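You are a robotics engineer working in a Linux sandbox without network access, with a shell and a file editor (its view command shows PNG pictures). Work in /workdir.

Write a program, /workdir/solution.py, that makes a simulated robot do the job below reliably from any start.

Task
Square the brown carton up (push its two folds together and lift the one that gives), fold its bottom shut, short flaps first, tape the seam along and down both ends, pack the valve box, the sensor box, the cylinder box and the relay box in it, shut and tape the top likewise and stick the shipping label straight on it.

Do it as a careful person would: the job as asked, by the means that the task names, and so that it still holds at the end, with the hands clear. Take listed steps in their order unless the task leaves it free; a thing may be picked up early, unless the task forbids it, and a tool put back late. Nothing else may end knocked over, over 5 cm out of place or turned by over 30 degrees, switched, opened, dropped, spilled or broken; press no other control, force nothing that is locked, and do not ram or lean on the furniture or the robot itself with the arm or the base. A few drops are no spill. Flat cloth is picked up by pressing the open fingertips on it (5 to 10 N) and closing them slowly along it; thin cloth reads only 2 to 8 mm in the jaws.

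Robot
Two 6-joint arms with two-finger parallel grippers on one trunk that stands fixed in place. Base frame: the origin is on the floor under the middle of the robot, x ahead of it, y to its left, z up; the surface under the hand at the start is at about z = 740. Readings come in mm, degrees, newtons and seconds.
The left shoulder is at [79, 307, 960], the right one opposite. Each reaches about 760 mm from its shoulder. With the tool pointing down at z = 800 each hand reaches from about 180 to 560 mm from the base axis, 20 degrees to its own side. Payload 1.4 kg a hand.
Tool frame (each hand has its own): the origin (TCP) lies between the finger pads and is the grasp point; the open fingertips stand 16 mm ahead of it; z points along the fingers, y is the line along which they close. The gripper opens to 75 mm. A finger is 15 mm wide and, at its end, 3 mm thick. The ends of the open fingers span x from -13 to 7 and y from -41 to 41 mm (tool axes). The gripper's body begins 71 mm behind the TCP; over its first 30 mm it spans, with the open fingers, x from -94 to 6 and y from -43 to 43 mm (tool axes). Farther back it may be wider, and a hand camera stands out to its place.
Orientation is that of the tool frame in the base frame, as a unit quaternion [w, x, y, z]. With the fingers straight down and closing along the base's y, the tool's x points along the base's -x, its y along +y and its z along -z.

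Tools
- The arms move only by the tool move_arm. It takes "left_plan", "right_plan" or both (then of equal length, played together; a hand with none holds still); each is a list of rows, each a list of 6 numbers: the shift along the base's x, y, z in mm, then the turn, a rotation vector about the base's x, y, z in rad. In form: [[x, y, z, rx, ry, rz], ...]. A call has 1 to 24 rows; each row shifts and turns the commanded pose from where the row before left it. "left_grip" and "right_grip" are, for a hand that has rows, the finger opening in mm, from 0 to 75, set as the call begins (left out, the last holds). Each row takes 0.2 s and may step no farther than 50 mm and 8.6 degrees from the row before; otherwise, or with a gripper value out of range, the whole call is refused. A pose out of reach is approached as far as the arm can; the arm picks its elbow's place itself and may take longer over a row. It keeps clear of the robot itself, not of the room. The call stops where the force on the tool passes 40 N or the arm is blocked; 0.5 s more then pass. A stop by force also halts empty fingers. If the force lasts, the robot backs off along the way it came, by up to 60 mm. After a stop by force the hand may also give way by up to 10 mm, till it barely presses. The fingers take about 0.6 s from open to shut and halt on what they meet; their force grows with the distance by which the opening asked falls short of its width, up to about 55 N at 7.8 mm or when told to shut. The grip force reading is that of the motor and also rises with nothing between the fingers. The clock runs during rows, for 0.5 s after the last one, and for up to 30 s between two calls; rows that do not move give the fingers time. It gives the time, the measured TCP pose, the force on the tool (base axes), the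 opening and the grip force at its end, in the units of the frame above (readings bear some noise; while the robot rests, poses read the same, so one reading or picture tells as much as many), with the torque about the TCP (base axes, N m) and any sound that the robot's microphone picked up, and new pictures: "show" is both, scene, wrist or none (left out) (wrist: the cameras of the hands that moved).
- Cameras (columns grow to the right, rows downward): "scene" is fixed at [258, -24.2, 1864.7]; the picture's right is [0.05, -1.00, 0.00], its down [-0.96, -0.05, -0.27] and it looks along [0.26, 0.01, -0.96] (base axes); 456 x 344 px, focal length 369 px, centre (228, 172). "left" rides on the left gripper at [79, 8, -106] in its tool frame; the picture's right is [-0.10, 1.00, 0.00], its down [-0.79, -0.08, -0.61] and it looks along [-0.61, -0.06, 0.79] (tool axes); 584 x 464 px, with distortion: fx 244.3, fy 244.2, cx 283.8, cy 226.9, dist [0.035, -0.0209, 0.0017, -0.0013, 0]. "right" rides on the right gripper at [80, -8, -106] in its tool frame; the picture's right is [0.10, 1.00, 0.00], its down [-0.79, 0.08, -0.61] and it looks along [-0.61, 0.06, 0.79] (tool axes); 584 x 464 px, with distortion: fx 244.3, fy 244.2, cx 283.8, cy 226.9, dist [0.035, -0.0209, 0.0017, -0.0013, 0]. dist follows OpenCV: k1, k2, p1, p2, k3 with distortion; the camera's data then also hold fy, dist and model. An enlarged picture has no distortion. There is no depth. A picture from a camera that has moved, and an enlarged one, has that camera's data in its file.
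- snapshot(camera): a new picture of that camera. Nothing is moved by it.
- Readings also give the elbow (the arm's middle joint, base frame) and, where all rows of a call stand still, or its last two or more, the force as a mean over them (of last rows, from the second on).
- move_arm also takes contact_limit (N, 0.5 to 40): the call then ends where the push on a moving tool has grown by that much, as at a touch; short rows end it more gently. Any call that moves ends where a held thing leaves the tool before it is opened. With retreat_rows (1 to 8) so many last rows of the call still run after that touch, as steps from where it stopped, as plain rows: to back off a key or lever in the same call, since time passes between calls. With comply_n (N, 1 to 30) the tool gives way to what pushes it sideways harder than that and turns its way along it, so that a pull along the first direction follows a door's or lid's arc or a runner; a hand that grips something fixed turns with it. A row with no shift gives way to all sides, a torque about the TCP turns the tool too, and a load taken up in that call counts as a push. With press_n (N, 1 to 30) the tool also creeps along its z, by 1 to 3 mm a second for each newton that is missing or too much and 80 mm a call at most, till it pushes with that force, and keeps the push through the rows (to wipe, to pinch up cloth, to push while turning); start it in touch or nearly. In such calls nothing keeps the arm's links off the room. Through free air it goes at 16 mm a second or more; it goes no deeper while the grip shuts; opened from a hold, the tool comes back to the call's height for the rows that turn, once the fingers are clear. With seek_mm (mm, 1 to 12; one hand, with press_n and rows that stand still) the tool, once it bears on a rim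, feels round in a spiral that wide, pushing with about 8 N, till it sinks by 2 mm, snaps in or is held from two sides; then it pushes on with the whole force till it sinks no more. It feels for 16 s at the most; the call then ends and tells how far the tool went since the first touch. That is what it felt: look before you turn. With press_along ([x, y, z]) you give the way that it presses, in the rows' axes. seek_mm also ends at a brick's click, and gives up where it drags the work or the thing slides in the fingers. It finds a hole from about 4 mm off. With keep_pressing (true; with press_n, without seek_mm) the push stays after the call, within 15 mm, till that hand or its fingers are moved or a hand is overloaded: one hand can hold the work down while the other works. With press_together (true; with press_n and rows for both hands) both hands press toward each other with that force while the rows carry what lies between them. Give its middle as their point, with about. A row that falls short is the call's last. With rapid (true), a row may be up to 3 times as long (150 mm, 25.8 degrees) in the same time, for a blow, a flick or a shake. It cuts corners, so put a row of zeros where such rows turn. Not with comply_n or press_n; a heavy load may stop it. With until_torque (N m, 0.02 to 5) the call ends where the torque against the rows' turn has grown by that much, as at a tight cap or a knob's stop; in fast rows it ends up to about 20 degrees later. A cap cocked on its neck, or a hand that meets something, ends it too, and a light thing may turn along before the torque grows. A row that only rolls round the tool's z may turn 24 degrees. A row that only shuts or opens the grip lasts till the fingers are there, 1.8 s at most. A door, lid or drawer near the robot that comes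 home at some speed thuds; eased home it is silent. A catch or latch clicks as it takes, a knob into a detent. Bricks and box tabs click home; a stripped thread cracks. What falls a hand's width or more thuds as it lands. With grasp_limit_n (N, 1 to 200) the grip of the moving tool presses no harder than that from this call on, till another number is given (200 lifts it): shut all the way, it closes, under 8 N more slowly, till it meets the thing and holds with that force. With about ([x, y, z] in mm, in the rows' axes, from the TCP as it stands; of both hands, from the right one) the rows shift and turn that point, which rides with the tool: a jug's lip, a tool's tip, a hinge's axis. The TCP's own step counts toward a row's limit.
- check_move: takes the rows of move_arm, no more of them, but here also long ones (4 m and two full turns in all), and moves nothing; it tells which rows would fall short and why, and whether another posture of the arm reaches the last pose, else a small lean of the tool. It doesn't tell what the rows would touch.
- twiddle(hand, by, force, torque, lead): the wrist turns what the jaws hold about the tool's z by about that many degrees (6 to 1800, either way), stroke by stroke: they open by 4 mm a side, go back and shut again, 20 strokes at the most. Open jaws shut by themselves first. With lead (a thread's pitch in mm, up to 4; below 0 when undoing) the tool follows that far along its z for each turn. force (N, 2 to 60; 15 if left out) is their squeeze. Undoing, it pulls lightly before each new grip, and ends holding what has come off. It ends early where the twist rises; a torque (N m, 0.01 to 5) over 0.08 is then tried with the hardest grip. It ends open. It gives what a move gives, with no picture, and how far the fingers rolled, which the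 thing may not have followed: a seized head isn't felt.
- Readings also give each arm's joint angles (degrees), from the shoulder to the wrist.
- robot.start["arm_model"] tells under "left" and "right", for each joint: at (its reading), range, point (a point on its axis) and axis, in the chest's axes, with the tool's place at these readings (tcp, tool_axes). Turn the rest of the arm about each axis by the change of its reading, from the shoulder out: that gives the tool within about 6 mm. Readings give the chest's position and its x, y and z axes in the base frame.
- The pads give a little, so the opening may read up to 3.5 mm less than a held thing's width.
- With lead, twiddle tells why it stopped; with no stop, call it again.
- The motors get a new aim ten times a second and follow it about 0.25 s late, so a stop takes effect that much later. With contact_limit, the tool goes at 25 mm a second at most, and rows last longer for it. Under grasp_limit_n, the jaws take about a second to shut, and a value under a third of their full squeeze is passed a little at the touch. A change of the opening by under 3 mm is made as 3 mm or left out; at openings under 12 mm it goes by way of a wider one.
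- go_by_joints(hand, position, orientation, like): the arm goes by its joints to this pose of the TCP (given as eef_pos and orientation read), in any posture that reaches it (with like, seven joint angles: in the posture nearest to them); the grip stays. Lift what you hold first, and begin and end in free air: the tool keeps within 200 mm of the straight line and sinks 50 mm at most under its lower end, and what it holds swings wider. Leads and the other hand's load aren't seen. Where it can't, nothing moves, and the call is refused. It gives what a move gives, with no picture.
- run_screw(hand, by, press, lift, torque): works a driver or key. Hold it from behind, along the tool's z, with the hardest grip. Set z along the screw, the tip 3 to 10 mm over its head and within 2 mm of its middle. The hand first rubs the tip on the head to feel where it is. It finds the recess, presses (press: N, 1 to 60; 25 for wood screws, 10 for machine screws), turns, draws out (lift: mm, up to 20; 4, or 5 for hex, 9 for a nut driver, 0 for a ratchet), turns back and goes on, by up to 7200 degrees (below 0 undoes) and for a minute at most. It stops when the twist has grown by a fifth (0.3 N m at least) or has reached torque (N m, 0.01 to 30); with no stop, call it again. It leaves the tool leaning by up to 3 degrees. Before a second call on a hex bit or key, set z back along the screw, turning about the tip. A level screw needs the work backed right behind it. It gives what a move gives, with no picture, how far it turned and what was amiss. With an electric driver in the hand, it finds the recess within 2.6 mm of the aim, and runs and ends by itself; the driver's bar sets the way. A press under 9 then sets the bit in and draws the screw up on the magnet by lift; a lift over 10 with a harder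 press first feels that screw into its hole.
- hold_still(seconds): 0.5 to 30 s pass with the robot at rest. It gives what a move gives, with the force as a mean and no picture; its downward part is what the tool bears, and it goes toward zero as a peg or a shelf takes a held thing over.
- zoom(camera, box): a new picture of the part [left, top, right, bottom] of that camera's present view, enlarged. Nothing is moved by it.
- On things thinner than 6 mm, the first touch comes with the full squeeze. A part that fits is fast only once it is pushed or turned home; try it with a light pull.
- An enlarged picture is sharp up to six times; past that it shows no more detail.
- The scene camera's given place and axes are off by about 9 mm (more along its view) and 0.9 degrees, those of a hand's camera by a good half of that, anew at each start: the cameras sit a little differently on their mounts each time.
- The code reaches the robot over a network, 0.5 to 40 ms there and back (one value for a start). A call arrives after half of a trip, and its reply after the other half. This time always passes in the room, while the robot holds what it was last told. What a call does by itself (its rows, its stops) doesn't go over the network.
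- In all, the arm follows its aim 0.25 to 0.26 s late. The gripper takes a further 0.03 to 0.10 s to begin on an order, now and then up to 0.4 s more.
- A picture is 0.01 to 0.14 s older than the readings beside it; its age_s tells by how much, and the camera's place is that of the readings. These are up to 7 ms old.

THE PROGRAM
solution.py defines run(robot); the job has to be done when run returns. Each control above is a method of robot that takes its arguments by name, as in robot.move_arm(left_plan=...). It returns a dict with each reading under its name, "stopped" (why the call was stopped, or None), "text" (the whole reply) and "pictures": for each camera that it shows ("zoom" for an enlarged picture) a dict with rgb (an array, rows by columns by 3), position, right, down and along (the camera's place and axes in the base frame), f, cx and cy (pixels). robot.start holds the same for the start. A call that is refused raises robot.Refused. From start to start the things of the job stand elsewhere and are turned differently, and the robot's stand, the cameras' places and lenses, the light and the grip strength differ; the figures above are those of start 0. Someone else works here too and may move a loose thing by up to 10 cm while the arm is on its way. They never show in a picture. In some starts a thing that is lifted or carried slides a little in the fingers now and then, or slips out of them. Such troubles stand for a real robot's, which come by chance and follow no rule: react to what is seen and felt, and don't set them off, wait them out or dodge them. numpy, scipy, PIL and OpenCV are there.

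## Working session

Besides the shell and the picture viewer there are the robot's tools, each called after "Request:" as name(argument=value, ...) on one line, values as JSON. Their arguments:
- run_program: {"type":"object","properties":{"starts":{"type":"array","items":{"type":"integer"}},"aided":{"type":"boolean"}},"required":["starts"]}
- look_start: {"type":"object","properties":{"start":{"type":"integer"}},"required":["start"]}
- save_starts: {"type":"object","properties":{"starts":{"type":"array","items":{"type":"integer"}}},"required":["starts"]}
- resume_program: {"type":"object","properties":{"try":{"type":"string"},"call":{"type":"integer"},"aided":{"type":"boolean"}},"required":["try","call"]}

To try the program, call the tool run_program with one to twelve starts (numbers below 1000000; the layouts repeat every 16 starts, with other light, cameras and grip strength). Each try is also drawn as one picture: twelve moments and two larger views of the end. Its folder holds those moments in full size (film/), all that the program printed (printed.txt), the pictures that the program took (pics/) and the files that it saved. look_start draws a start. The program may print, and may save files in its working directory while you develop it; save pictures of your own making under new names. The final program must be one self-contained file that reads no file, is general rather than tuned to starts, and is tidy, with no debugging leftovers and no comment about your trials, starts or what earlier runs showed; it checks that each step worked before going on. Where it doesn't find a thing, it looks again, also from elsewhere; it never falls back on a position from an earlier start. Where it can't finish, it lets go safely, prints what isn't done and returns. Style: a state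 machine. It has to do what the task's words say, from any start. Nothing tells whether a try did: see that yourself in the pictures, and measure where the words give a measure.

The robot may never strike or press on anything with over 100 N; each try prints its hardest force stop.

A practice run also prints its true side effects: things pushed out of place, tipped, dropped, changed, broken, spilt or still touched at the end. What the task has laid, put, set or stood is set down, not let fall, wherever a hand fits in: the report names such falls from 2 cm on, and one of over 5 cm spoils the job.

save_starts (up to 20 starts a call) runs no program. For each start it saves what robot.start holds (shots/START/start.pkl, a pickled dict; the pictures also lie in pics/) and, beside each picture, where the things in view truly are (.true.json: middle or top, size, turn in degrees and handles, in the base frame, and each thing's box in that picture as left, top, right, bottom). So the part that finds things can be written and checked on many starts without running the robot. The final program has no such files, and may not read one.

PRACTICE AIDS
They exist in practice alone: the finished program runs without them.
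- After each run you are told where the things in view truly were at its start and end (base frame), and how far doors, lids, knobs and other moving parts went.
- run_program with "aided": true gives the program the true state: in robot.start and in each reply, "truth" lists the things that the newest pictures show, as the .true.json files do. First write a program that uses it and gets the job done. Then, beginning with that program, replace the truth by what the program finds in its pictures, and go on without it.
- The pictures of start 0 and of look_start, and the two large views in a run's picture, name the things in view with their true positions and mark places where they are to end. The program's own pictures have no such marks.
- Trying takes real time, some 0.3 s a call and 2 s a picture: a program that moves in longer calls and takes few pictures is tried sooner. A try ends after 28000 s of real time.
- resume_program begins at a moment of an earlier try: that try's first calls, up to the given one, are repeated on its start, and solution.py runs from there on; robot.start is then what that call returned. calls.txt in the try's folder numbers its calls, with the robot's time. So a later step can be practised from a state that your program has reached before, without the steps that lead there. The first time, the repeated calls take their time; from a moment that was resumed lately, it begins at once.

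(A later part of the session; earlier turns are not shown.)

```bash
cd /workdir && cat src/g_job.py
```

```text
from f_eyes import *
# ---------------------------------------------------------------- the job

PARKED = {"left": frame(vec(270, 400, 975), -UP, x=vec(-0.6, 0.8, 0)), "right": frame(vec(130, -600, 975), -UP, x=-AHEAD)}
LOOKOUTS = [(hand, frame(vec(400, y, 1000), toward(-UP, AHEAD, 25), x=-AHEAD)) for hand, y in (("right", -620), ("left", 200), ("right", -220))]
BOTH_REACH = ("hand-over", pose(vec(385, 0, TABLE)), vec(70, 65, 100))
LOOSE = ("carton", *BOXES)
STEPS = ["carton squared", "bottom shut", "bottom taped", "boxes packed", "top shut", "top taped", "tape gun put back", "label stuck on"]


def spots_around(x, y, yaw, xs, ys, yaws, height=0.0, per_degree=2.0):
    """Poses on a grid over the table, each led by its cost, the nearest to the one wished for first."""
    grid = sorted((np.hypot(a - x, b - y) + per_degree * abs(wrap(c - yaw, 360)), a, b, c) for a in xs for b in ys for c in yaws)
    return ((cost / 10, pose(vec(a, b, TABLE + height), rz(rad(c)))) for cost, a, b, c in grid)


def spots_near(T):
    """Poses that still count as that place, each led by its cost."""
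    return [(abs(turn) / 2 + norm(shift) / 3, shifted(turned(T, rad(turn) * UP, T[:3, 3]), shift))
            for turn in (0, 7, -7, 14, -14, 19) for shift in (ZERO, vec(-14, 10, 0), vec(-24, 16, 0))]


def first_spot(spots, good, purpose):
    """The good spot of least cost; to ease off from the room (mm) that is wished for costs as well."""
    graded = sorted(((cost + 2 * ease, T, ease) for cost, T in spots for ease in (0, 4, 8)), key=lambda spot: spot[0])
    spot = next((T for _, T, ease in graded if good(T, ease)), None)
    require(spot is not None, f"no room to {purpose}")
    return spot


class Skills:
    """What the states of the job share: getting to things, looking at them, taking them and setting them down."""

    def __init__(self, arms, world, eyes):
        self.arms, self.world, self.eyes = arms, world, eyes
        self.mover = Mover(arms, world)
        self.carton, self.gun, self.label = world.carton, world.gun, world.label
        self.taken_from, self.taken_with, self.chosen = {}, {}, None
        self.parked = {hand: self.parking(hand) for hand in SIDE}

    def parking(self, hand):
        """Where the idle hand waits: swung out as far as it must be for the scene camera to see the table."""
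        poses = [turned(PARKED[hand], SIDE[hand] * rad(swing) * UP, NOMINAL_BASE[hand]) for swing in (0, 20, 40, 60)]
        return min(poses, key=lambda T: max(self.eyes.shade(hand, T), 0.004))

    def go(self, goals, grip=None):
        """Takes these hands to their goals, and an idle one out of the way."""
        idle = {h: T for h, T in self.parked.items() if not self.world.held(h) and not self.arms.goal[h].force.any()}
        self.mover.travel({**idle, **goals}, grip)

    def park(self):
        self.go({})

    def seek(self, *things):
        """Looks for the things with the hands out of the way, then with the hands' cameras from elsewhere; gives the missing ones."""
        self.park()
        missing = self.eyes.look(things, everywhere=True)
        for hand, T in LOOKOUTS:
            unsure = [thing for thing in things if thing in missing or thing in self.world.boxes and self.eyes.agreement.get(thing, 0) < 0.78]
            if unsure and not self.world.held(hand) and self.mover.can(looking(hand, T), 10):
                self.go({hand: T}, {hand: 75})
                missing = self.eyes.look(unsure, [hand], everywhere=True)
        return missing

    def find(self, *things):
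        missing = self.seek(*things)
        require(not missing, "cannot find the " + " and the ".join(thing.name for thing in missing))

    def approach(self, build, thing, *more, held=()):
        """Brings the hands to the start of a stroke on a thing, looks at it from there and gives the stroke's ways."""
        for _ in range(3):
            stroke = build(thing, *more)
            self.chosen = self.mover.choose(stroke)
            starts = {h: way[0].pose for h, way in stroke.ways(self.chosen).items()}
            self.go(starts, {h: stroke.grip[h] for h in starts if h in stroke.grip})
            require(thing not in self.eyes.look([thing, *held], starts), f"the {thing.name} is not where it was")
            stroke = build(thing, *more)
            ways = stroke.ways(self.chosen)
            moved = max(span(starts[h], ways[h][0].pose, 25, 12) for h in ways)
            if moved < 1 and self.mover.slack(stroke, self.chosen, self.mover.room(stroke)) > -6:
                if moved > 0.25:
                    self.arms.move(piece(ways, 0, 1))
                return ways
        raise Trouble(f"cannot get ready to {stroke.what}")

    def best_taking(self, thing, offers, need=5.0):
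        """The widest spare opening with which the thing can be taken; None if it cannot."""
        return next((spare for spare in (32, 22, 14) if self.mover.can(taking(thing, offers, spare), need)), None)

    def handy(self, thing, offers):
        """Whether the thing can be taken there easily, with the jaws square to it."""
        return self.mover.can(taking(thing, offers)._replace(options=[(*offer, 0, 0) for offer in offers]), 16)

    def take(self, thing, offers):
        ways = self.approach(taking, thing, offers, self.best_taking(thing, offers) or 14)
        hand, grip = self.chosen[:2]
        self.arms.move(piece(ways, 1, 3), mm=18)
        require(-11 < self.arms.grip(hand, 0, thing.squeeze) - thing.width < 13, f"the grip missed the {thing.name}")
        self.taken_from[thing], self.taken_with[thing] = thing.place, inv(grip)
        thing.borrow()
        self.hold(hand, thing, inv(grip))
        self.arms.move(piece(ways, 3), mm=18)
        require(-11 < self.arms.opening(hand) - thing.width < 6, f"the {thing.name} does not sit in the jaws")

    def hold(self, hand, thing, grasp):
        thing.hand, thing.grasp = hand, grasp
        self.arms.weight[hand] = (thing.weight, apply(grasp, thing.balance))

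    def check_hold(self, thing):
        require(span(thing.grasp, self.taken_with[thing], 16, thing.swivel + 3) < 1, f"the {thing.name} has slid in the fingers")

    def let_go(self, thing, spare):
        hand, thing.hand = thing.hand, None
        thing.T, thing.perch = self.arms.now(hand) @ thing.grasp, 0.0
        self.arms.weight[hand] = (0.0, ZERO)
        self.arms.play({hand: [self.arms.aim(hand)] * 2}, {hand: min(self.arms.opening(hand) + spare, 75)})

    def set_down(self, thing, spots):
        hand = thing.hand
        stroke = setting_down(thing, hand, inv(thing.grasp), spots)
        spot, = self.mover.choose(stroke)
        above, down, off = stroke.ways([spot])[hand]
        self.go({hand: above.pose})
        newtons, at = self.arms.weight[hand]
        self.arms.move({hand: [down, Push(down.pose, -(newtons + 1) * UP, at)]}, mm=14)
        self.arms.move({hand: Push(self.arms.now(hand), -newtons * UP, at)})
        self.let_go(thing, 20)
        thing.T = spot
        thing.borrowed = not thing.at_home
        self.arms.move({hand: off}, mm=22)

    def free_spots(self, thing, spots, zone=(), margin=18.0):
        """Those of the spots that lie on the table, clear of the other things and of the zone."""
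        room = Room(self.world.blocks() + list(zone), ignore=(thing.name, "table"))
        shape = np.vstack([moved_balls(pose(lift * UP), thing.balls()) for lift in (0, 45)])
        for cost, T in spots:
            if T[0, 3] > self.world.near + 35 and T[1, 3] < self.world.left - 30 and room.gap(moved_balls(T, shape)) > margin:
                yield cost, T

    def round_trips(self, thing, offers, spots):
        """Those of the (cost, hand, grip) that can both take the thing and set it down at one of the spots."""
        return [(cost, hand, grip) for cost, hand, grip in offers if self.mover.can(taking(thing, [(0, hand, grip)], 14), -4)
                and self.mover.can(setting_down(thing, hand, grip, spots), 8)]

    def relocate(self, thing, spots, hands=tuple(SIDE)):
        spots = list(itertools.islice(spots, 70))
        offers = self.round_trips(thing, [(cost, hand, grip) for hand in hands for cost, grip in grips(thing)], spots)
        if thing is self.gun and not offers:
            self.draw_gun_near()
        else:
            self.take(thing, offers)
            self.set_down(thing, spots)

    def draw_gun_near(self):
        require(norm(self.gun.p - BASE["right"]) > 560, "no clear way to move the tape gun")
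        on, drawn, off = self.approach(drawing_near, self.gun)["right"][1:]
        self.arms.move({"right": on}, mm=14)
        self.arms.grip("right", 0, 9)
        self.arms.move({"right": drawn}, mm=10)
        self.arms.grip("right", 56)
        self.arms.move({"right": off}, mm=18)
        self.gun.borrow()
        self.gun.T = drawn.pose @ inv(on.pose) @ self.gun.T
        self.find(self.gun)

    def put_back(self, thing):
        """Sets a held thing down where it came from; failing that, on the nearest free spot that the hand reaches."""
        def reaches(spots, need):
            return self.mover.can(setting_down(thing, thing.hand, inv(thing.grasp), spots), need)
        place = self.taken_from[thing]
        spots = [(0, place), *self.free_spots(thing, spots_near(place), margin=2)]
        if not reaches(spots, -4):
            table = spots_around(*place[:2, 3], deg(heading(place[:3, 0])), range(300, 640, 30), range(-700, 340, 30), range(0, 360, 30), thing.height, 0.5)
            spots = list(itertools.islice((spot for spot in self.free_spots(thing, table) if reaches([spot], 8)), 5))
        self.set_down(thing, spots)

    def back_off(self):
        """After a mishap: takes all force off the hands, lets go of what they pinch and draws them back."""
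        arms = self.arms
        for hand in SIDE:
            arms.ease(hand)
        arms.play({hand: [arms.aim(hand)] for hand in SIDE})
        for hand in SIDE:
            thing, here = self.world.held(hand), arms.aim(hand)
            if thing and arms.opening(hand) < thing.width / 2:
                self.let_go(thing, 30)
                thing.dropped = True
            elif not thing and arms.pinching(hand):
                arms.grip(hand, min(arms.opening(hand) + 35, 75))
            for rise, back in ((60, 30), (30, 30), (30, 0), (0, 30)):
                T = shifted(here, rise * UP - back * here[:3, 2])
                if here[2, 3] < 970 and ik(hand, T)[1] > 0:
                    with contextlib.suppress(Trouble):
                        arms.move({hand: T}, mm=20)
                        break
            arms.line_up(hand)

    def empty_hands(self):
        """Sets what the hands hold down where it came from."""
        for thing in filter(None, map(self.world.held, SIDE)):
            if thing is not self.label:
                self.eyes.look([thing], [thing.hand])
                self.put_back(thing)


class Job(Skills):
    """The state machine: each state is a method that does one step, checks it and returns the next state."""

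    def __init__(self, arms, world, eyes):
        super().__init__(arms, world, eyes)
        self.state, self.end, self.step = self.survey, BOTTOM, None
        self.visits, self.mishaps = Counter(), Counter()
        self.done, self.packed, self.folded, self.creased = set(), [], set(), set()
        self.flat_spot = self.open_spot = self.standing_spot = self.taping_spot = self.packing_spot = None
        self.spot = None  # where the squared carton ought to stand by now

    def run(self):
        shaken = False
        while self.state:
            step = self.step = (self.state.__name__, self.end, len(self.packed))
            self.visits[step] += 1
            try:
                if shaken:
                    self.recover()
                    shaken = False
                if self.visits[step] > 10 or self.mishaps[step] > 4:
                    break
                self.state = self.state()
            except (Trouble, self.arms.robot.Refused) as trouble:
                print(f"{step[0]}: {trouble}")
                self.mishaps[step] += 1
                shaken = True
                if self.mishaps[step] > 6:
                    break
        self.finish()

    def finish(self):
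        """Leaves the hands empty and clear, and tells what is not done."""
        for tidy_up in (self.back_off, self.empty_hands, self.park) if self.state else ():
            with contextlib.suppress(Trouble, self.arms.robot.Refused):
                tidy_up()
        missing = [step for step in STEPS if step not in self.done]
        print("not done: " + ", ".join(missing) if missing else "all done")

    def recover(self):
        """Frees the hands, finds everything afresh and puts the work place in order."""
        self.back_off()
        if self.flat_spot is not None:
            self.eyes.look([self.carton], SIDE, everywhere=True)
        self.park()
        self.empty_hands()
        self.park()
        for hand in SIDE:
            self.arms.line_up(hand)
        if self.flat_spot is not None:
            self.seek(self.gun, *self.unpacked())
            self.find(self.carton)
        if self.spot is not None:
            self.clear_zone()
            if self.astray() * self.mishaps[self.step] > 1 and self.mover.can(carrying(self.carton, self.spot, 0), -4):
                self.carry(self.spot, 0)

    def unpacked(self):
        return [box for box in self.world.boxes if box not in self.packed]

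    def astray(self):
        """How far the carton stands from its spot; up to 1 does no harm as a rule."""
        return span(self.carton.T, self.on_spot(self.spot, self.carton.quarters).T, 18, 5)

    # ---- getting ready

    def survey(self):
        for things in ([self.carton, self.world.feeder, *self.world.boxes], [self.gun]):
            self.park()
            require(self.eyes.find_table(), "cannot find the back of the table")  # more exactly the second time
            self.find(*things)
        places = range(400, 500, 10), range(-270, -60, 20)
        self.standing_spot = first_spot(spots_around(430, -130, 118, *places, (106, 112, 118)), self.good_for_standing, "fold the flaps")
        self.taping_spot = first_spot(spots_around(455, -150, 128, *places, (125, 128, 131)), self.good_for_taping, "tape the carton")
        self.packing_spot = first_spot(spots_around(440, -230, 112, *places, (104, 112, 120)), self.good_for_packing, "pack the carton")
        folds = range(330, 540, 15), range(-270, 40, 20), range(76, 125, 8)
        self.open_spot = first_spot(spots_around(450, min(self.world.left - 330, -70), 92, *folds), self.good_for_opening, "stand the carton up")
        self.flat_spot = first_spot(spots_around(*self.open_spot[:2, 3], 92, *folds), self.good_for_squaring, "square the carton")
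        return self.slide

    def on_spot(self, spot, quarters):
        carton = self.carton.opened(90)
        return carton.at(carton.resting(spot[:3, 3], heading(spot[:3, 0]), quarters))
< truncated lines 289-460 >
...inge * toward(UP, out, degrees)), (other, first, sag[other])
            arms.move({h: placed(pose(trim), folding(c, pair, [hand], [(degrees, newtons)]).ways(self.chosen)[h]) for h, c, trim in hands}, mm=10)
        newtons, got, lever = 3.5, 0, FLAP
        for _ in range(20):
            aim = min(got + LEAD, final)
            push(aim, newtons * np.interp(aim, *YIELDING), np.interp(lever, (40, 53), (20, 0)))
            carton.T = shifted(first.T, max(-arms.lag(other) @ out, 0) * out)
            got, lever = self.on_flap(pair, hand)
            newtons = np.clip(newtons + 0.1 * (aim - got), 2, 12.5)
            slipped = lever > FLAP + 8 or max(norm(arms.lag(h)) for h in SIDE) > 40
            jammed = newtons > 10 and got < 29 and self.visits[self.step] < 3
            if got > final - 9 or slipped or jammed:
                break
        if jammed and (pair, hand) == (LONG, "left"):
            self.state = self.press_short_flaps
        if got < final - 22 or slipped:
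            arms.move({h: arms.now(h) for h in SIDE})
            arms.move({h: shifted(arms.aim(h), (carton.lid()[2, 3] + FLAP + 12 - arms.tip(h)[2]) * UP) for h in (SIDE if pair == LONG else [hand])}, mm=14)
            carton.set_flaps([carton.wall_at(pair, hand)], self.end, min(got / 2, SPRUNG[pair]))
            raise Trouble("a flap did not fold")
        push(final, min(newtons * np.interp(final, *YIELDING) + 1.5, HARDEST_FINISH[pair]))
        arms.move(folding(carton, pair, [hand], OFF_THE_FLAP).ways(self.chosen), mm=14)
        carton.set_flaps([carton.wall_at(pair, hand)], self.end, SPRUNG[pair])

    def fold_short_flaps(self):
        for hand in SIDE:
            if hand not in self.folded:
                self.approach(folding, self.carton, SHORT, [hand])
                self.fold(SHORT, hand, 112)
                self.folded.add(hand)
        return self.crease

    def crease(self):
        """A short flap springs back too far for the long ones to pass, unless it is once pinched flat against its wall.

        The last pinch also draws the carton to where it is taped.
        """
        arms, carton = self.arms, self.carton
        wall = "right" if "left" in self.creased else "left"
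        for box in self.packed:
            distance = -32 * SIDE[wall]
            if in_the_sweep(box, wall) > -3 and self.visits[self.step] < 6 and self.mover.can(nudging(carton, box, distance), -4):
                self.nudge(box, distance)
                return self.crease
        aim_off = pose(R=rz(rad(3.5 if self.packed else -5)))  # a full carton lags; an empty one is kicked round by the flap that is let go
        goal = self.on_spot(self.taping_spot @ aim_off, carton.quarters) if wall == "right" else None
        way = self.approach(creasing, carton, wall, goal)["right"]
        arms.move({"right": way[1:4]}, mm=12)
        pinched = arms.grip("right", 0)
        flat = 4.5 < pinched < 12
        if flat and goal:
            self.spot, carton.T = self.taping_spot, self.on_spot(self.taping_spot, carton.quarters).T
            arms.move({"right": way[4]}, mm=10, degrees=3)
        elif flat:
            arms.wait(2)
        arms.grip("right", 60)
        arms.move({"right": way[5:] if flat else way[2::-1]}, mm=22)
        if pinched < 4.5 and self.mishaps[self.step] % 2:
            self.folded.discard(wall)
            self.state = self.fold_short_flaps
        if pinched > 12 and self.packed:  # a box must be in its way after all
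            box = max(self.packed, key=lambda box: in_the_sweep(box, wall))
            box.stowed = shifted(box.stowed, SIDE[wall] * max(3 - in_the_sweep(box, wall), 0) * ALONG)
        require(flat, f"the {wall} flap was not pinched flat")
        carton.set_flaps([wall], self.end, 94)
        self.creased.add(wall)
        return self.crease if wall == "left" else self.fold_long_flaps

    def nudge(self, box, distance):
        ways = self.approach(nudging, self.carton, box, distance)
        self.arms.move(piece(ways, 1, 4), mm=20)
        before = self.arms.tip("right")
        self.arms.move(piece(ways, 4, 7), mm=8)
        box.stowed = shifted(box.stowed, ((self.arms.tip("right") - before) @ self.carton.T[:3, 0]) * ALONG)
        self.arms.move(piece(ways, 7), mm=25)
        self.look_inside(box)

    def press_short_flaps(self):
        """A creased flap that has been lifted since jams the long ones, but only needs pushing down again."""
        for wall in SHORT:
            way = self.approach(creasing, self.carton, wall)["right"]
            self.arms.move({"right": way[1:4] + way[2::-1]}, mm=14)
        return self.fold_long_flaps

    def fold_long_flaps(self):
        self.approach(folding, self.carton, LONG, SIDE)
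        self.fold(LONG, "left", 94)
        self.arms.move(folding(self.carton, LONG, SIDE, TO_THE_FLAP[:1]).ways(self.chosen), mm=20)
        self.fold(LONG, "right", 94)
        self.find(self.carton)
        self.done.add("top shut" if self.end == TOP else "bottom shut")
        return self.fetch_gun

    # ---- taping

    def fetch_gun(self):
        gun = self.gun
        require(self.can_tape(self.carton, 0), "the carton stands badly for taping")
        offers = self.round_trips(gun, taping_grips(gun), spots_near(gun.place))
        if self.best_taking(gun, offers):
            self.take(gun, offers)
            return self.tape
        spots = spots_around(450, -560, 30, range(390, 570, 20), range(min(int(gun.p[1]), -560), -440, 20), (10, 20, 30, 40), gun.p[2] - TABLE)
        free = self.free_spots(gun, spots, self.zone(), 45)
        self.relocate(gun, (spot for spot in free if self.handy(gun.at(spot[1]), taping_grips(gun))), ["right"])
        return self.fetch_gun

    def roll(self, moments, mm=12, trim=ZERO):
        """Drives the gun through these moments; tells whether its roller got there."""
        self.arms.move({"right": placed(pose(trim), taping(self.carton, self.gun.grasp, moments).ways()["right"])}, mm=mm, degrees=4)
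        return norm(self.arms.lag("right") - trim) < 28

    def steer(self, moments):
        """Rolls along the seam, aiming off by what the soft arm falls short."""
        trim = ZERO
        for moment in moments:
            require(self.roll([moment], 10, trim), "the roller left the seam")
            trim = np.clip(0.3 * trim + 0.7 * self.arms.lag("right"), -12, 12) * (1, 1, 0)

    def hold_flaps_shut(self):
        """Gives the way by which the left hand then comes off them."""
        arms, carton = self.arms, self.carton
        above, halfway, shut = self.approach(holding_shut, carton)["left"]
        sprung = carton.flap("front", self.end) < 72
        if sprung:
            arms.move({"left": halfway}, mm=12)
        arms.move({"left": [shut] if sprung else [shut.pose, shut]}, mm=10, grip={"left": 30})
        arms.wait()
        if abs(arms.lag("left")[2]) > 15 or arms.opening("left") > 34:
            self.state = self.fold_long_flaps
            raise Trouble("the flaps do not shut")
        carton.set_flaps(LONG, self.end, 90)
        return [shut.pose, shifted(above.pose, 60 * carton.T[:3, 0])]

    def tape(self):
        arms, carton, gun = self.arms, self.carton, self.gun
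        if not gun.hand:
            return self.fetch_gun
        off_the_flaps = self.hold_flaps_shut()
        self.mover.travel({"right": taping(carton, gun.grasp, UP_AND_OVER).ways()["right"][0].pose})
        require(not self.eyes.look([carton, gun], SIDE), "lost sight of the tape gun or the carton")
        self.check_hold(gun)
        self.roll(UP_AND_OVER[:1])
        require(self.roll(UP_AND_OVER[1:], 9) and "rip" in arms.heard, "no tape came off the roll")
        self.steer(TO_THE_MIDDLE)
        carton.taped |= {self.end}
        arms.move({"left": off_the_flaps}, mm=25)
        self.mover.travel({"left": self.parked["left"]})
        self.roll(LEAN_FORWARD)
        self.eyes.look([carton], ["right"])
        steady = self.approach(steadying, carton, gun.grasp)["left"]
        arms.move({"left": steady[1:]}, mm=15)
        self.steer(ON_TO_THE_END)
        self.roll(OVER_THE_EDGE, 7)
        for farther in (6, 12, 18, 24):
            if arms.lag("right")[2] < -4:  # the roller still sits on the edge
                self.roll(OVER_THE_EDGE[-1:], 7, farther * (carton.T[:3, 0] - UP / 4))
        went_down = self.roll(DOWN_THE_END, 7)
        self.roll(CUT + AWAY, 12)
        arms.move({"left": steady[1::-1]}, mm=20)
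        self.mover.travel({"left": self.parked["left"]})
        self.roll(OFF, 25)
        require(went_down, "the tape did not go down the second end")
        return self.check_tape

    def check_tape(self):
        """Tapes anew unless tape shows along the seam and down both ends; if that stays in doubt and the flaps hold, it goes on at last."""
        carton = self.carton
        if self.gun.hand:
            self.put_back(self.gun)
        self.find(carton)
        if min(carton.flap(wall, self.end) for wall in LONG) < 80:
            return self.fetch_gun
        on_seam = self.eyes.tape_on_seam()
        strokes = {hand: stroke for hand in SIDE if self.mover.can(stroke := viewing_end(carton, hand))}
        self.go({hand: stroke.ways(self.mover.choose(stroke))[hand][0].pose for hand, stroke in strokes.items()}, dict.fromkeys(SIDE, 75))
        require(not self.eyes.look([carton], strokes), "the carton is not where it was")
        if on_seam and all(map(self.eyes.tape_on_end, strokes)):
            self.done.add("top taped" if self.end == TOP else "bottom taped")
        elif self.visits[self.step] < 3:
            return self.fetch_gun
        return self.return_gun if self.end == TOP else self.turn_over

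    def return_gun(self):
        self.find(self.gun)
        if not self.gun.at_home:
            self.relocate(self.gun, spots_near(self.gun.home), ["right"])
            return self.return_gun
        self.done.add("tape gun put back")
        return self.peel_label

    # ---- packing

    def carry(self, spot, roll):
        carton = self.carton
        ways = self.approach(carrying, carton, spot, roll)
        self.arms.move(piece(ways, 1, 3), mm=12)
        apart = (self.arms.tip("left") - self.arms.tip("right")) @ carton.T[:3, 0]
        require(abs(apart - 2 * END) < 22, "the hands missed the carton's ends")
        self.arms.move(piece(ways, 3), mm=16, degrees=7.6)
        self.spot, carton.T = spot, self.on_spot(spot, carton.quarters + roll).T
        require(not self.eyes.look([carton], SIDE), "the carton did not come along")

    def turn_over(self):
        if self.carton.quarters == 0:
            self.end, self.folded, self.creased = TOP, set(), set()
            return self.pack
        self.carry(self.packing_spot if self.carton.quarters == 3 else self.standing_spot, 1)
        return self.turn_over

    def pack(self):
        box = next((box for box in self.world.boxes if box not in self.packed), None)
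        if not box:
            self.done.add("boxes packed")
            return self.fold_short_flaps
        offers = packing_grips(box)
        if not self.best_taking(box, offers):
            self.hand_over(box, offers)
            return self.pack
        self.take(box, offers)
        ways = self.approach(packing, self.carton, box, held=[box])
        self.check_hold(box)
        self.arms.move(piece(ways, 1, 3), mm=22)
        self.arms.move(piece(ways, 3, -3), mm=10)
        for across in (7, -7):
            if self.arms.lag("right")[2] < -12:  # a finger has landed on another box
                aside = shifted(ways["right"][-4].pose, across * self.carton.T[:3, 1])
                self.arms.move({"right": [shifted(self.arms.aim("right"), 42 * UP), shifted(aside, 42 * UP), aside]}, mm=12)
        require(abs(self.arms.lag("right")[2]) < 15, f"the {box.name} does not go down")
        self.let_go(box, 10)
        box.T, box.stowed = None, inv(self.carton.lid()) @ pose(box.p, rz(box.yaw))
        box.stowed[2, 3] = BERTHS[box.name].floor + box.height
        self.packed.append(box)
        self.arms.move(piece(ways, -3), mm=22)
        if not self.look_inside(box) and not self.eyes.look([box], everywhere=True) and norm(box.p - self.carton.p) > 110:
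            self.packed.remove(box)
        else:
            box.T = None
        return self.pack

    def hand_over(self, box, offers):
        """Sets a box where the right hand can take it as offered; if other boxes fill that room, one of them goes instead."""
        spots = list(itertools.islice((spot for spot in self.box_spots(box) if self.handy(box.at(spot[1]), offers)), 70))
        in_the_way = [other for other in self.boxes_in([BOTH_REACH]) if other is not box]
        if in_the_way and len(spots) < 1 + 8 * self.mishaps[self.step]:
            box = min(in_the_way, key=lambda other: norm(other.p - BOTH_REACH[1][:3, 3]))
            spots = self.box_spots(box, [BOTH_REACH, *self.zone()])
        self.relocate(box, spots)

    def look_inside(self, box):
        """Sees where a packed box lies, with the right hand over it; tells whether it shows."""
        self.arms.grip("right", 75)
        require(not self.eyes.look([self.carton], ["right"]), "the carton is not where it was")
        return self.eyes.find_packed(box)

    # ---- labelling

    def peel_label(self):
        label, feeder = self.label, self.world.feeder
        if label.hand:
            return self.stick_label
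        ways = self.approach(peeling, feeder, self.carton)
        self.arms.move(piece(ways, 1, 2), mm=10)
        self.arms.grip("left", 0)
        tool = self.arms.now("left")
        droop = rad(self.chosen[0] + 8) * cross(UP, level(tool[:3, 2]))
        label.T, feeder.loaded = turned(feeder.T @ feeder.offered(), droop, self.arms.tip("left")), False
        self.hold("left", label, inv(tool) @ label.T)
        self.arms.move(piece(ways, 2, 4), mm=8)
        return self.stick_label

    def stick_label(self):
        label, arms = self.label, self.arms
        if self.eyes.look([label]):
            self.let_go(label, 30)
            label.T, self.world.feeder.loaded, self.state = None, True, self.peel_label
            raise Trouble("the label did not come along")
        ways = self.approach(labelling, self.carton, label, held=[label])
        arms.move(piece(ways, 1, 5), mm=10)
        self.let_go(label, 12)
        label.T, self.state = self.carton.lid() @ LABEL_PLACE, self.check_label
        arms.move(piece(ways, 5), mm=10)
        self.park()
        arms.move({"right": dabbing(self.carton, self.chosen)}, mm=16)
        return self.check_label

    def check_label(self):
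        self.find(self.carton)
        require(not self.eyes.look([self.label]), "the label is not on the carton")
        require(abs(wrap(self.label.yaw - self.carton.yaw, np.pi)) < rad(8), "the label is askew")
        self.done.add("label stuck on")
        return None


def run(robot):
    arms, world = Arms(robot), World()
    Job(arms, world, Eyes(robot, arms, world)).run()
```

```bash
cd /workdir && cat dry.py; cat stub.py; cat harness.py
```

```text
"""offline dry run of the job with perfect arms and eyes"""
import sys,time,pickle; sys.path.insert(0,'/workdir/src')
import g_job as J
from g_job import *
from facts import *
np.set_printoptions(precision=0,suppress=True,linewidth=200)
def soft(c,m):
    if not c and m.startswith(('no ','cannot','the carton stands')) and 'tape came' not in m: raise Trouble(m)
J.require=soft
class Robot:
    class Refused(Exception): pass
class FakeArms(Arms):
    def __init__(s):
        s.robot=Robot(); s.offset={h:np.zeros(6) for h in SIDE}; s.lead=dict(s.offset); s.trim=dict(s.offset); s.weight={h:(0,ZERO) for h in SIDE}
        s.goal={'left':Push(frame(vec(295,410,1000),-UP,x=-AHEAD)),'right':Push(frame(vec(322,-229,955),-UP,x=-AHEAD))}; s.sent={h:ik(h,s.aim(h))[0] for h in SIDE}; s.g={h:75 for h in SIDE}; s.t=0; s.n=0; s.heard='rip snap'
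    def q(s,h): return ik(h,s.aim(h))[0]
    def opening(s,h):
        t=s.world.held(h); return max(s.g[h],t.width if t else 0)
    def play(s,paths,grip=None,rapid=False,**o):
        for h,p in paths.items():
            for g in p: s.sent[h]=s.command(h,as_push(g))
        s.g.update(grip or {}); n=max(map(len,paths.values())); s.t+=.2*n+.55*(1+n//24)+(.8 if o else 0); s.n+=1
    def wait(s,t=.5): s.t+=t
    def grip(s,*a): return Arms.grip(s,*a) or 6
class FakeEyes:
    def __init__(s,w,A): s.w,s.A,s.n=w,A,0
    def look(s,things,hands=(),reach=0,**k):
        s.n+=1+len(hands)
        for t in s.w.things:
            if t.hand: t.T=s.A.now(t.hand)@t.grasp
        return []
    def __getattr__(s,n):
        if n.startswith('__'): raise AttributeError(n)
        return lambda *a,**k: True
def world(n):
    w=World(); T=pickle.load(open('/workdir/layouts.pkl','rb'))[n]; T.setdefault('brown carton',dict(centre=[480,-250,742],yaw=-100))
    P=lambda t,d=0: pose(t['centre'],rz(rad(t['yaw']+d)))
    for b in w.boxes: b.T=P(T[b.name])
    c=P(T['brown carton'],180); w.carton.T=w.carton.resting(apply(c,vec(-75,0,0)),heading(c[:3,0]),1)
    w.feeder.T=P(T['shipping label'],90)@pose(vec(31,0,-37.6))
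    fixtures(w,n); return w
def go(n,verbose=False):
    w=world(n); A=FakeArms(); A.world=w; E=FakeEyes(w,A); j=Job(A,w,E); out=[]; t0=time.process_time()
    def xy(T): return f'({T[0,3]:.0f},{T[1,3]:.0f},{deg(heading(T[:3,0])):.0f})'
    while j.state and len(out)<70:
        name=j.state.__name__; t=time.process_time(); s=A.t; j.step=(name,j.end,len(j.packed)); j.visits[j.step]+=1
        try: j.state=j.state()
        except Trouble as e:
            out.append(f'!!{name}: {e}')
            if verbose: import traceback; traceback.print_exc()
            break
        out.append(name)
        if verbose: print(name,f'cpu {time.process_time()-t:.1f} sim {A.t-s:.1f}',[o for o in (j.chosen or []) if np.ndim(o)==0])
    c=Counter(out)
    print(n,*[k[0]+xy(getattr(j,k+'_spot')) for k in ('flat','open','standing','taping','packing') if getattr(j,k+'_spot') is not None],f"pack {c['pack']-5} gun {c['fetch_gun']-2}/{c['return_gun']-1} sim {A.t:.0f} calls {A.n} pics {E.n} cpu {time.process_time()-t0:.0f}",out[-1],flush=True)
    return j
if __name__=='__main__':
    ns=[int(a) for a in sys.argv[1:]] or range(16)
    if len(ns)==1: go(ns[0],True)
    else:
        import multiprocessing as mp
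        def f(n): go(n)
        with mp.get_context('fork').Pool(2) as p: p.map(f,ns,1)
import sys; sys.path.insert(0,'/workdir')
from harness import play
def run(robot): play(robot,mishaps=4)
"""dev harness: logging, recording, resuming"""
import sys,os,pickle,time,glob,traceback,io; sys.path[:0]=['/workdir/src','/workdir']
import g_job as J
from g_job import *
from truth import *
import facts
_log=None
def log(*a,**k):
    global _log
    _log=_log or open('log.txt','a',buffering=1); print(*a,file=_log)
STD=('taken','time','left_','right_','chest','left joints allow','right joints allow','stops so far')
class Spy:
    def __init__(s,robot):
        s.r=robot; s.start=robot.start; s.Refused=robot.Refused; s.n=0; s.truth={}; s.ever={}; s.job=None; s.npic=0; s.rec=open('rec.pkl','wb'); s.take(robot.start)
    def take(s,r):
        if r.get('truth'): s.truth={t['name']:t for t in r['truth']}; s.ever.update(s.truth); s.since={**getattr(s,'since',{}),**s.truth}
    def __getattr__(s,name):
        if name.startswith('__') or name=='since': raise AttributeError(name)
        f=getattr(s.r,name)
        def g(**k):
            r=f(**k); s.n+=1
            if name not in ('zoom','snapshot'): s.since={}
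            s.take(r)
            ex=[l for l in r['text'].split('\n') if not l.startswith(STD) and 'times; it has' not in l and l.strip()]
            if ex: log(f'   [{s.n}] !{name}:',' | '.join(ex))
            for c,p in (r.get('pictures') or {}).items():
                s.npic+=1; s.dump('pic',dict(call=name,args=k,key=c,pic={**p,'rgb':cv2.imencode('.png',p['rgb'])[1].tobytes()}))
            return r
        return g
    def dump(s,kind,d): pickle.dump((kind,s.n,d),s.rec); s.rec.flush()
class LogArms(Arms):
    def play(s,paths,*a,**k):
        try: Arms.play(s,paths,*a,**k)
        finally:
            f=sys._getframe(1)
            while f.f_code.co_name in('move','drive','travel','go','roll','steer'): f=f.f_back
            w=s.robot.job.world; c=true_carton(s.robot.truth,w.carton) if s.robot.truth else None; t=say(c); same=t==getattr(s,'_t','?'); s._t=t
            x=''
            if w.gun.hand and c and 'red tape gun' in s.robot.truth and 'right' in paths:
                g=w.gun.at(s.now('right')@w.gun.grasp); L=inv(c.lid()); x=f' roller goal{apply(inv(w.carton.lid())@s.aim("right")@w.gun.grasp,ROLLER).round()} true{apply(L@true_thing(s.robot.truth,g).T,ROLLER).round()}'
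            if f.f_code.co_name=='push':
                v=f.f_back.f_locals; x=' N%.1f got%.0f lever%.0f'%(v['newtons'],*s.robot.job.on_flap(v['pair'],v['hand']))
            log(f'   [{s.robot.n}] {f.f_code.co_name} t{s.reply["time"]:.0f}',*[f"{h[0].upper()} lag{s.lag(h).round()} F{s.exerted(h,s.goal[h].at).round()} g{s.opening(h)}" for h in paths],x,'' if same else '| '+t)
class P(pickle.Pickler):
    def persistent_id(s,o): return 'robot' if isinstance(o,Spy) else None
    def reducer_override(s,o):
        if isinstance(o,View): return (object.__new__,(View,),{**{k:v for k,v in vars(o).items() if k not in('rgb','maps','light','blank')},'light':Shape(o.light.shape)})
        return NotImplemented
class Shape:
    def __init__(s,shape): s.shape=shape
def freeze(o): b=io.BytesIO(); P(b).dump((o,dict(BASE))); return b.getvalue()
def thaw(b,robot):
    u=pickle.Unpickler(io.BytesIO(b)); u.persistent_load=lambda i:robot; o,base=u.load(); BASE.update(base); upgrade(o); return o
def records(f):
    with open(f,'rb') as h:
        while True:
            try: yield pickle.load(h)
            except Exception: return
def watch(E):
    look=E.look
    def logged(s,things,hands=(),*a,**k):
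        R=s.robot; things=list(things); t0=time.process_time(); R.dump('look',dict(job=freeze(R.job),things=[t.name for t in things],hands=list(hands),a=a,k=k,state=R.job.state.__name__))
        out=look(s,things,hands,*a,**k); R.dump('seen',dict(truth=R.since,reply={k:v for k,v in s.arms.reply.items() if k!='pictures'}))
        log(f'   [{R.n}] look',''.join(h[0] for h in hands),f'cpu{time.process_time()-t0:.1f}',*[f'{t.name} {say(t)}'+(' MISSING' if t in out else '')+(f' err {wrong(t,true_thing(R.since,t))}' if R.since and t.T is not None else '')+' %d/%d;'%s.tally.get(t.name,(0,0)) for t in things])
        return out
    E.look=logged
    fit,search=E.fit,E.search
    def fit2(s,*a,**k):
        out=fit(s,*a,**k)
        if out and not k: log('      refuted',*[t.name+' %d/%d'%s.tally[t.name] for t in out])
        return out
    def search2(s,t,*a):
        out=search(s,t,*a); log(f'      search {t.name} {s.score:.2f} {say(t) if out else None}'); return out
    E.fit,E.search=fit2,search2
    fp=E.find_packed
    def fp2(s,b):
        out=fp(s,b); t=s.robot.truth.get(b.name); log(f'      packed {b.name} {out} {b.stowed[:3,3].round()}',t and f"true {apply(inv(s.world.carton.lid()),t['centre']).round()} y{wrap(t['yaw']-deg(s.world.carton.yaw),180):.0f} tilt{t['tilt']}"); return out
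    E.find_packed=fp2
    sh=E.bare
    def sh2(s,c,p):
        out=sh(s,c,p); log(f'      tape {c}',','.join(f'{x:.0f}' for x in (100*s.score).filled(-1))); return out
    E.bare=sh2
    rc=E.reconsider
    def rc2(s,t,*a):
        was=say(t); g=s.agreement[t]; rc(s,t,*a); log(f'      reconsider {t.name} {g:.2f}', 'same' if say(t)==was else f'{was} -> {say(t)}',getattr(t,'half',''))
    E.reconsider=rc2
def upgrade(j):
    if not hasattr(j,'parked'): j.parked=dict(PARKED)
    for t in j.world.things+[j.world.board]: t.perch=getattr(t,'perch',0.)
    if not hasattr(j,'taken_with'):
        j.taken_with={t:t.grasp for t in j.world.things}; j.carton.taped=frozenset([-1] if 'bottom taped' in j.done else [])
        for t in j.world.things: t.dropped=t.borrowed=False; t.home=None
        j.gun.home=j.gun_home; j.packed=list(j.world.boxes) if 'boxes packed' in j.done else j.packed
        for b in j.packed: b.T=None
class Stop(Exception): pass
def frozen(run,call,kind='state',robot=None):
    d=[d for k,n,d in records(glob.glob(f'/workdir/runs/{run}/rec.pkl')[0]) if k==kind and n<=call][-1]; return thaw(d['job'],robot)
def stepwise(job,say,rows=2):
    """from now on plays a few rows at a time and logs say()"""
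    A=job.arms
    def play(s,paths,*a,**k):
        n=max(map(len,paths.values()))
        if k.get('rapid'): return Arms.play(s,paths,*a,**k)
        for i in range(0,n,rows): Arms.play(s,{h:p[i:i+rows] or p[-1:] for h,p in paths.items()},*a,**k); log(f'   [{s.robot.n}]',say())
    LogArms.play=play
def play(robot,resume=None,until=None,mishaps=99,then=None,first=None):
    """resume=(try, call); until=(state name, end)"""
    R=Spy(robot); E=J.Eyes; watch(E); t0=time.time()
    def said(*a): log('!!',*a); print(*a)
    J.print=said
    def wrap_state(name,f):
        def g(s):
            R.dump('state',dict(job=freeze(s),state=name)); log(f'== [{R.n}] {name} t{s.arms.reply["time"]:.0f} wall{time.time()-t0:.0f} pics{R.npic}')
            if until in((name,s.end),name) or sum(s.mishaps.values())-m0>=mishaps: raise Stop
            return f(s)
        g.__name__=name; return g
    import inspect,re
    for name in set(re.findall(r'self\.(\w+)(?![\w(.\[])',''.join(l for l in inspect.getsourcelines(Job)[0] if ' return ' in l),re.M))|{'survey','turn_over'}:
        if callable(getattr(Job,name,None)): setattr(Job,name,wrap_state(name,getattr(Job,name)))
    if resume:
        d=[d for kind,n,d in records(glob.glob(f'/workdir/runs/{resume[0]}*/rec.pkl')[0]) if kind=='state' and n==resume[1]][0]
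        job=thaw(d['job'],R); R.n=resume[1]; upgrade(job)
    else:
        arms,world=LogArms(R),World(); job=Job(arms,world,E(R,arms,world))
    R.job=job; m0=sum(job.mishaps.values())
    try:
        if first: first(job)
        job.run()
    except Stop:
        if then: then(job)
    except Exception: log(traceback.format_exc()); print('CRASH')
    log(f'== [{R.n}] end t{job.arms.reply["time"]:.0f} wall{time.time()-t0:.0f} pics{R.npic}')
def trace(job,state,rows=2):
    """stepwise log of the fingertips in the true carton's frame for the slow moves"""
    A=job.arms; w=job.world
    def tell():
        R=A.robot; R.snapshot(camera='scene'); c=true_carton(R.truth,w.carton)
        if not c: return '?'
        L=inv(c.lid()); B=inv(w.carton.lid()); r=B[:3,:3]
        return ' '.join(f'{h[0].upper()} at{apply(L,A.tip(h)).round()} lag{(r@A.lag(h)).round()} F{(r@A.exerted(h)).round()}' for h in SIDE)+f' C{apply(B,c.lid()[:3,3]).round()} '+say(c).split(') ')[1]
    stepwise(job,tell,rows)
def ends(job,name):
    """enlarged pictures of the carton's ends from the hands' cameras, and from above"""
    A=job.arms; R=A.robot; c=job.carton; ims=[]
    for h in SIDE:
        v=job.eyes.hand_view(h); job.eyes.place([v]); p,d=v.project(apply(c.lid(),vec(SIDE[h]*END,0,-50))); r=100*v.f[0]/d
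        try: ims.append(R.zoom(camera=h,box=[int(x) for x in np.clip([p[0]-1.25*r,p[1]-r,p[0]+1.25*r,p[1]+r],0,[584,464]*2)])['pictures']['zoom']['rgb'])
        except Exception as e: log('zoom',h,p,e)
    p,d=job.eyes.overview.project(c.p); ims.append(R.zoom(camera='scene',box=[int(x) for x in (p[0]-80,p[1]-60,p[0]+80,p[1]+60)])['pictures']['zoom']['rgb'])
    cv2.imwrite(name+'.png',np.hstack([cv2.resize(i,(400,310),interpolation=cv2.INTER_AREA) for i in ims])[...,::-1])
def at(run,state,nth=0):
    import re
    n=int(re.findall(r'== \[(\d+)\] %s '%state,open(f'/workdir/runs/{run}/log.txt').read())[nth]); return frozen(run,n)
```

```bash
cd /workdir && sed -n 285,462p src/g_job.py
```

```text
    def on_spot(self, spot, quarters):
        carton = self.carton.opened(90)
        return carton.at(carton.resting(spot[:3, 3], heading(spot[:3, 0]), quarters))

    def clear_of_fixtures(self, carton, margin):
        return Room(self.world.blocks(), ignore=("table", *LOOSE)).gap(moved_balls(carton.T, carton.balls())) > margin

    def fits(self, carton, ease):
        return carton.p[0] > self.world.near + 80 and self.clear_of_fixtures(carton, 10 - ease)

    def can_fold(self, carton, pair, need):
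        carton = carton.at(carton.T)
        carton.set_flaps(SHORT, carton.upper, 94 * (pair == LONG))
        halfway = carton.at(carton.T)
        halfway.set_flaps(["left"], carton.upper, SPRUNG[SHORT])
        turns = [(carton, SIDE)] if pair == LONG else [(carton, ["left"]), (halfway, ["right"])]
        return all(self.mover.can(folding(c, pair, hands), need, LOOSE) for c, hands in turns)

    def can_tape(self, carton, need, ignore=()):
        grasp = inv(taping_grips(self.gun)[0][2])
        strokes = taping(carton, grasp, UP_AND_OVER + OVER_THE_EDGE + DOWN_THE_END + CUT + AWAY + OFF), steadying(carton, grasp)
        return all(self.mover.can(stroke, need, ignore) for stroke in strokes)

    def good_for_taping(self, spot, ease):
        cartons = [self.on_spot(spot @ pose(R=rz(rad(turn))), quarters) for turn in (-3, 4) for quarters in (0, 2)]
        return (all(self.fits(c, ease) and self.can_tape(c, 7 - ease, LOOSE) and self.can_fold(c, LONG, 6 - ease) for c in cartons)
                and self.mover.can(creasing(self.on_spot(self.standing_spot, 2), "right", cartons[1]), 10 - ease, LOOSE)
                and self.mover.can(carrying(cartons[-1], self.standing_spot, 1), 0, LOOSE))

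    def good_for_folding(self, carton, ease):
        return (self.fits(carton, ease) and self.can_fold(carton, SHORT, 8 - ease)
                and all(self.mover.can(creasing(carton, wall), 10 - ease, LOOSE) for wall in SHORT))

    def good_for_standing(self, spot, ease):
        return self.clear_of_fixtures(self.on_spot(spot, 1.8), 18 - 2 * ease) and self.good_for_folding(self.on_spot(spot, 2), ease)

    def good_for_packing(self, spot, ease):
        return (self.good_for_folding(self.on_spot(spot, 0), ease)
                and self.mover.can(carrying(self.on_spot(self.standing_spot, 3), spot, 1), 10 - ease, LOOSE))

    def flat_at(self, fold):
        return self.carton.at(fold @ inv(self.carton.fold()) @ self.carton.T)

    def lies_on_table(self, carton):
        return min(apply(carton.T, vec(s, 0, 0))[0] for s in (-200, 200)) > self.world.near + 25

    def good_for_opening(self, fold, ease):
        flat = self.flat_at(fold)
        stroke, square = squaring(flat, fold), flat.opened(90)
        return (self.lies_on_table(flat) and all(self.clear_of_fixtures(flat.opened(degrees), 4 - ease) for degrees in (100, OVERBENT))
                and all(self.clear_of_fixtures(square.at(T), 16 - 2 * ease) for T in square.flight(self.standing_spot))
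                and self.mover.can(stroke._replace(make=lambda *option: piece(stroke.make(*option), AT_GOAL)), 10 - ease, LOOSE)
                and self.mover.can(standing(square, self.standing_spot), 2, LOOSE))

    def good_for_squaring(self, fold, ease):
        flat = self.flat_at(fold)
        on_the_way = [self.carton.at(blend(self.carton.T, flat.T, t)) for t in (0.35, 0.7, 1)]
        return (self.lies_on_table(flat) and all(self.clear_of_fixtures(c, -4 - ease) for c in on_the_way)
                and self.mover.can(squaring(flat, self.open_spot), 10 - ease, LOOSE))

    def zone(self):
        """The blocks over the table that the carton and the hands beside it still need."""
        spots = [self.packing_spot] + [self.standing_spot, self.taping_spot] * (self.end == BOTTOM)
        blocks = [("work", spot @ pose(vec(30, 15, 0)), vec(170, 110, 100)) for spot in spots]
        if "carton squared" not in self.done:
            blocks += self.mover.low_parts(squaring(self.flat_at(self.flat_spot), self.open_spot), LOOSE)
            folds = [blend(self.carton.fold(), self.flat_spot, t) for t in (0.3, 0.65, 1)] + [self.open_spot]
            blocks += [block for fold in folds for block in self.flat_at(fold).blocks()] + self.flat_at(self.open_spot).opened(OVERBENT + 10).blocks()
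        return blocks

    def box_spots(self, box, zone=()):
        """Free spots for a box, the roomy ones first."""
        for margin in (18, 8):
            spots = spots_around(370, 20, 0, range(250, 680, 22), range(-100, 340, 22), range(0, 360, 30), box.half[2], 0)
            yield from self.free_spots(box, spots, zone, margin)

    def boxes_in(self, zone):
        return [box for box in self.unpacked() if Room(zone).gap(moved_balls(box.T, box.balls())) < 3]

    def clear_zone(self):
        """Moves the boxes that lie in the way or on another thing."""
        zone = self.zone()
        for _ in BOXES:
            in_the_way = [box for box in self.unpacked() if box.perch] or sorted(self.boxes_in(zone), key=lambda box: -box.half[0])
            if in_the_way:
                box = in_the_way[sum(self.mishaps.values()) % len(in_the_way)]
                self.relocate(box, self.box_spots(box, zone))

    def slide(self):
        """Gets the flat carton to where both hands reach its folds; the longer that takes, the less exact it need be."""
        near = span(self.carton.fold(), self.flat_spot, 25, 7) < self.visits[self.step]
        if near and self.lies_on_table(self.carton) and self.mover.can(squaring(self.carton, self.open_spot), ignore=LOOSE):
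            self.flat_spot = self.carton.fold()
            self.clear_zone()
            return self.square
        self.clear_zone()
        goal = self.flat_at(self.flat_spot).T
        self.arms.move(piece(self.approach(sliding, self.carton, goal), 1), mm=14, degrees=3)
        self.carton.T = goal
        self.find(self.carton)
        return self.slide

    # ---- squaring up

    def square(self):
        arms, carton = self.arms, self.carton
        if carton.squareness > max(86 - self.visits[self.step], 79):
            self.done.add("carton squared")
            return self.stand
        if carton.squareness < 4 and not self.mover.can(squaring(carton, self.open_spot), -4):
            return self.slide
        ways = self.feel_for_folds(self.approach(squaring, carton, self.open_spot))
        carton.pushed = True
        arms.move(piece(ways, 2, AT_GOAL), mm=10, degrees=4)
        if norm(arms.tip("left") - arms.tip("right")) > 330:
            arms.move({h: way[2::-1] for h, way in ways.items()}, mm=15)
            raise Trouble("the carton did not give")
        carton.become(self.flat_at(self.open_spot).opened(90))
        arms.move(piece(ways, AT_GOAL, LETTING_BACK), mm=14, degrees=5)
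        arms.wait(14.5)  # the folds set slowly
        arms.move(piece(ways, LETTING_BACK), mm=14, degrees=5)
        self.find(carton)
        return self.square

    def feel_for_folds(self, ways):
        """Sets both hands on the table and pushes the carton against the left one; gives the ways, set right by what was felt."""
        arms, along = self.arms, self.carton.T[:3, 0]
        flat = self.carton.squareness < 4
        down = {"left": ways["left"][1], "right": placed(pose(-4 * flat * UP), ways["right"])[1]}
        arms.move({h: [goal, goal._replace(force=-4 * UP * (flat or h == "left"))] for h, goal in down.items()}, mm=10)
        shift = {"left": BESIDE * along - arms.lag("left")}
        shift["right"] = (shift["left"] @ along) * along + flat * (2 - arms.lag("right")[2]) * UP
        ways = {h: placed(pose(shift[h]), way[:AT_GOAL]) + placed(pose(shift[h] * UP), way[AT_GOAL:]) for h, way in ways.items()}
        arms.move({"right": placed(pose(-BESIDE * along), ways["right"])[1]})
        arms.move(piece(ways, 2, 3), mm=7)
        require(not flat or 360 < (arms.tip("left") - arms.tip("right")) @ along < 398, "the fingers missed the folds")
        return ways

    def stand(self):
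        carton = self.carton
        if carton.quarters == 2:
            self.spot = self.standing_spot
            return self.fold_short_flaps
        require(carton.quarters == 1, "the carton has fallen over")
        ways = self.approach(standing, carton, self.standing_spot)
        self.arms.move(piece(ways, 1, 2), mm=16)
        require(1.5 < self.arms.grip("left", 0) < 6, "the pinch missed the flap")
        self.arms.move(piece(ways, 2, -1), mm=20, degrees=5)
        if norm(self.arms.lag("left")) > 30:
            self.arms.move({"left": ways["left"][-3:0:-1]}, mm=20, degrees=5)
            raise Trouble("the carton caught on something")
        self.arms.grip("left", 34)
        self.arms.move(piece(ways, -1), mm=18)
        carton.T = self.on_spot(self.standing_spot, 2).T
        self.find(carton)
        return self.stand

    # ---- shutting an end

    def on_flap(self, pair, hand):
        """The angle of this hand's fingertips about its flap's hinge, and their distance from it."""
        hinge, out = hinge_of(pair, hand)
        p = apply(inv(self.carton.lid()), self.arms.tip(hand)) - hinge
        lever = np.hypot(p @ out, p[2])
        return max(deg(np.arctan2(-p @ out, p[2]) + 5 / lever), 0), lever

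    def fold(self, pair, hand, final):
        """Flaps differ, the arms are soft and the carton slides, so each push starts from where they have got to."""
        arms, carton, other = self.arms, self.carton, OTHER[hand]
        arms.move(folding(carton, pair, [hand], TO_THE_FLAP[1:]).ways(self.chosen), mm=10)
        first, sag = carton.at(carton.T), {h: arms.lag(h) * UP for h in SIDE}
        out = first.lid()[:3, :3] @ hinge_of(pair, other)[1]

        def push(degrees, newtons, off_hinge=0.0):
            hands = (hand, carton, sag[hand] + off_hinge * toward(UP, out, degrees)), (other, first, sag[other])
            arms.move({h: placed(pose(trim), folding(c, pair, [hand], [(degrees, newtons)]).ways(self.chosen)[h]) for h, c, trim in hands}, mm=10)
        newtons, got, lever = 3.5, 0, FLAP
```

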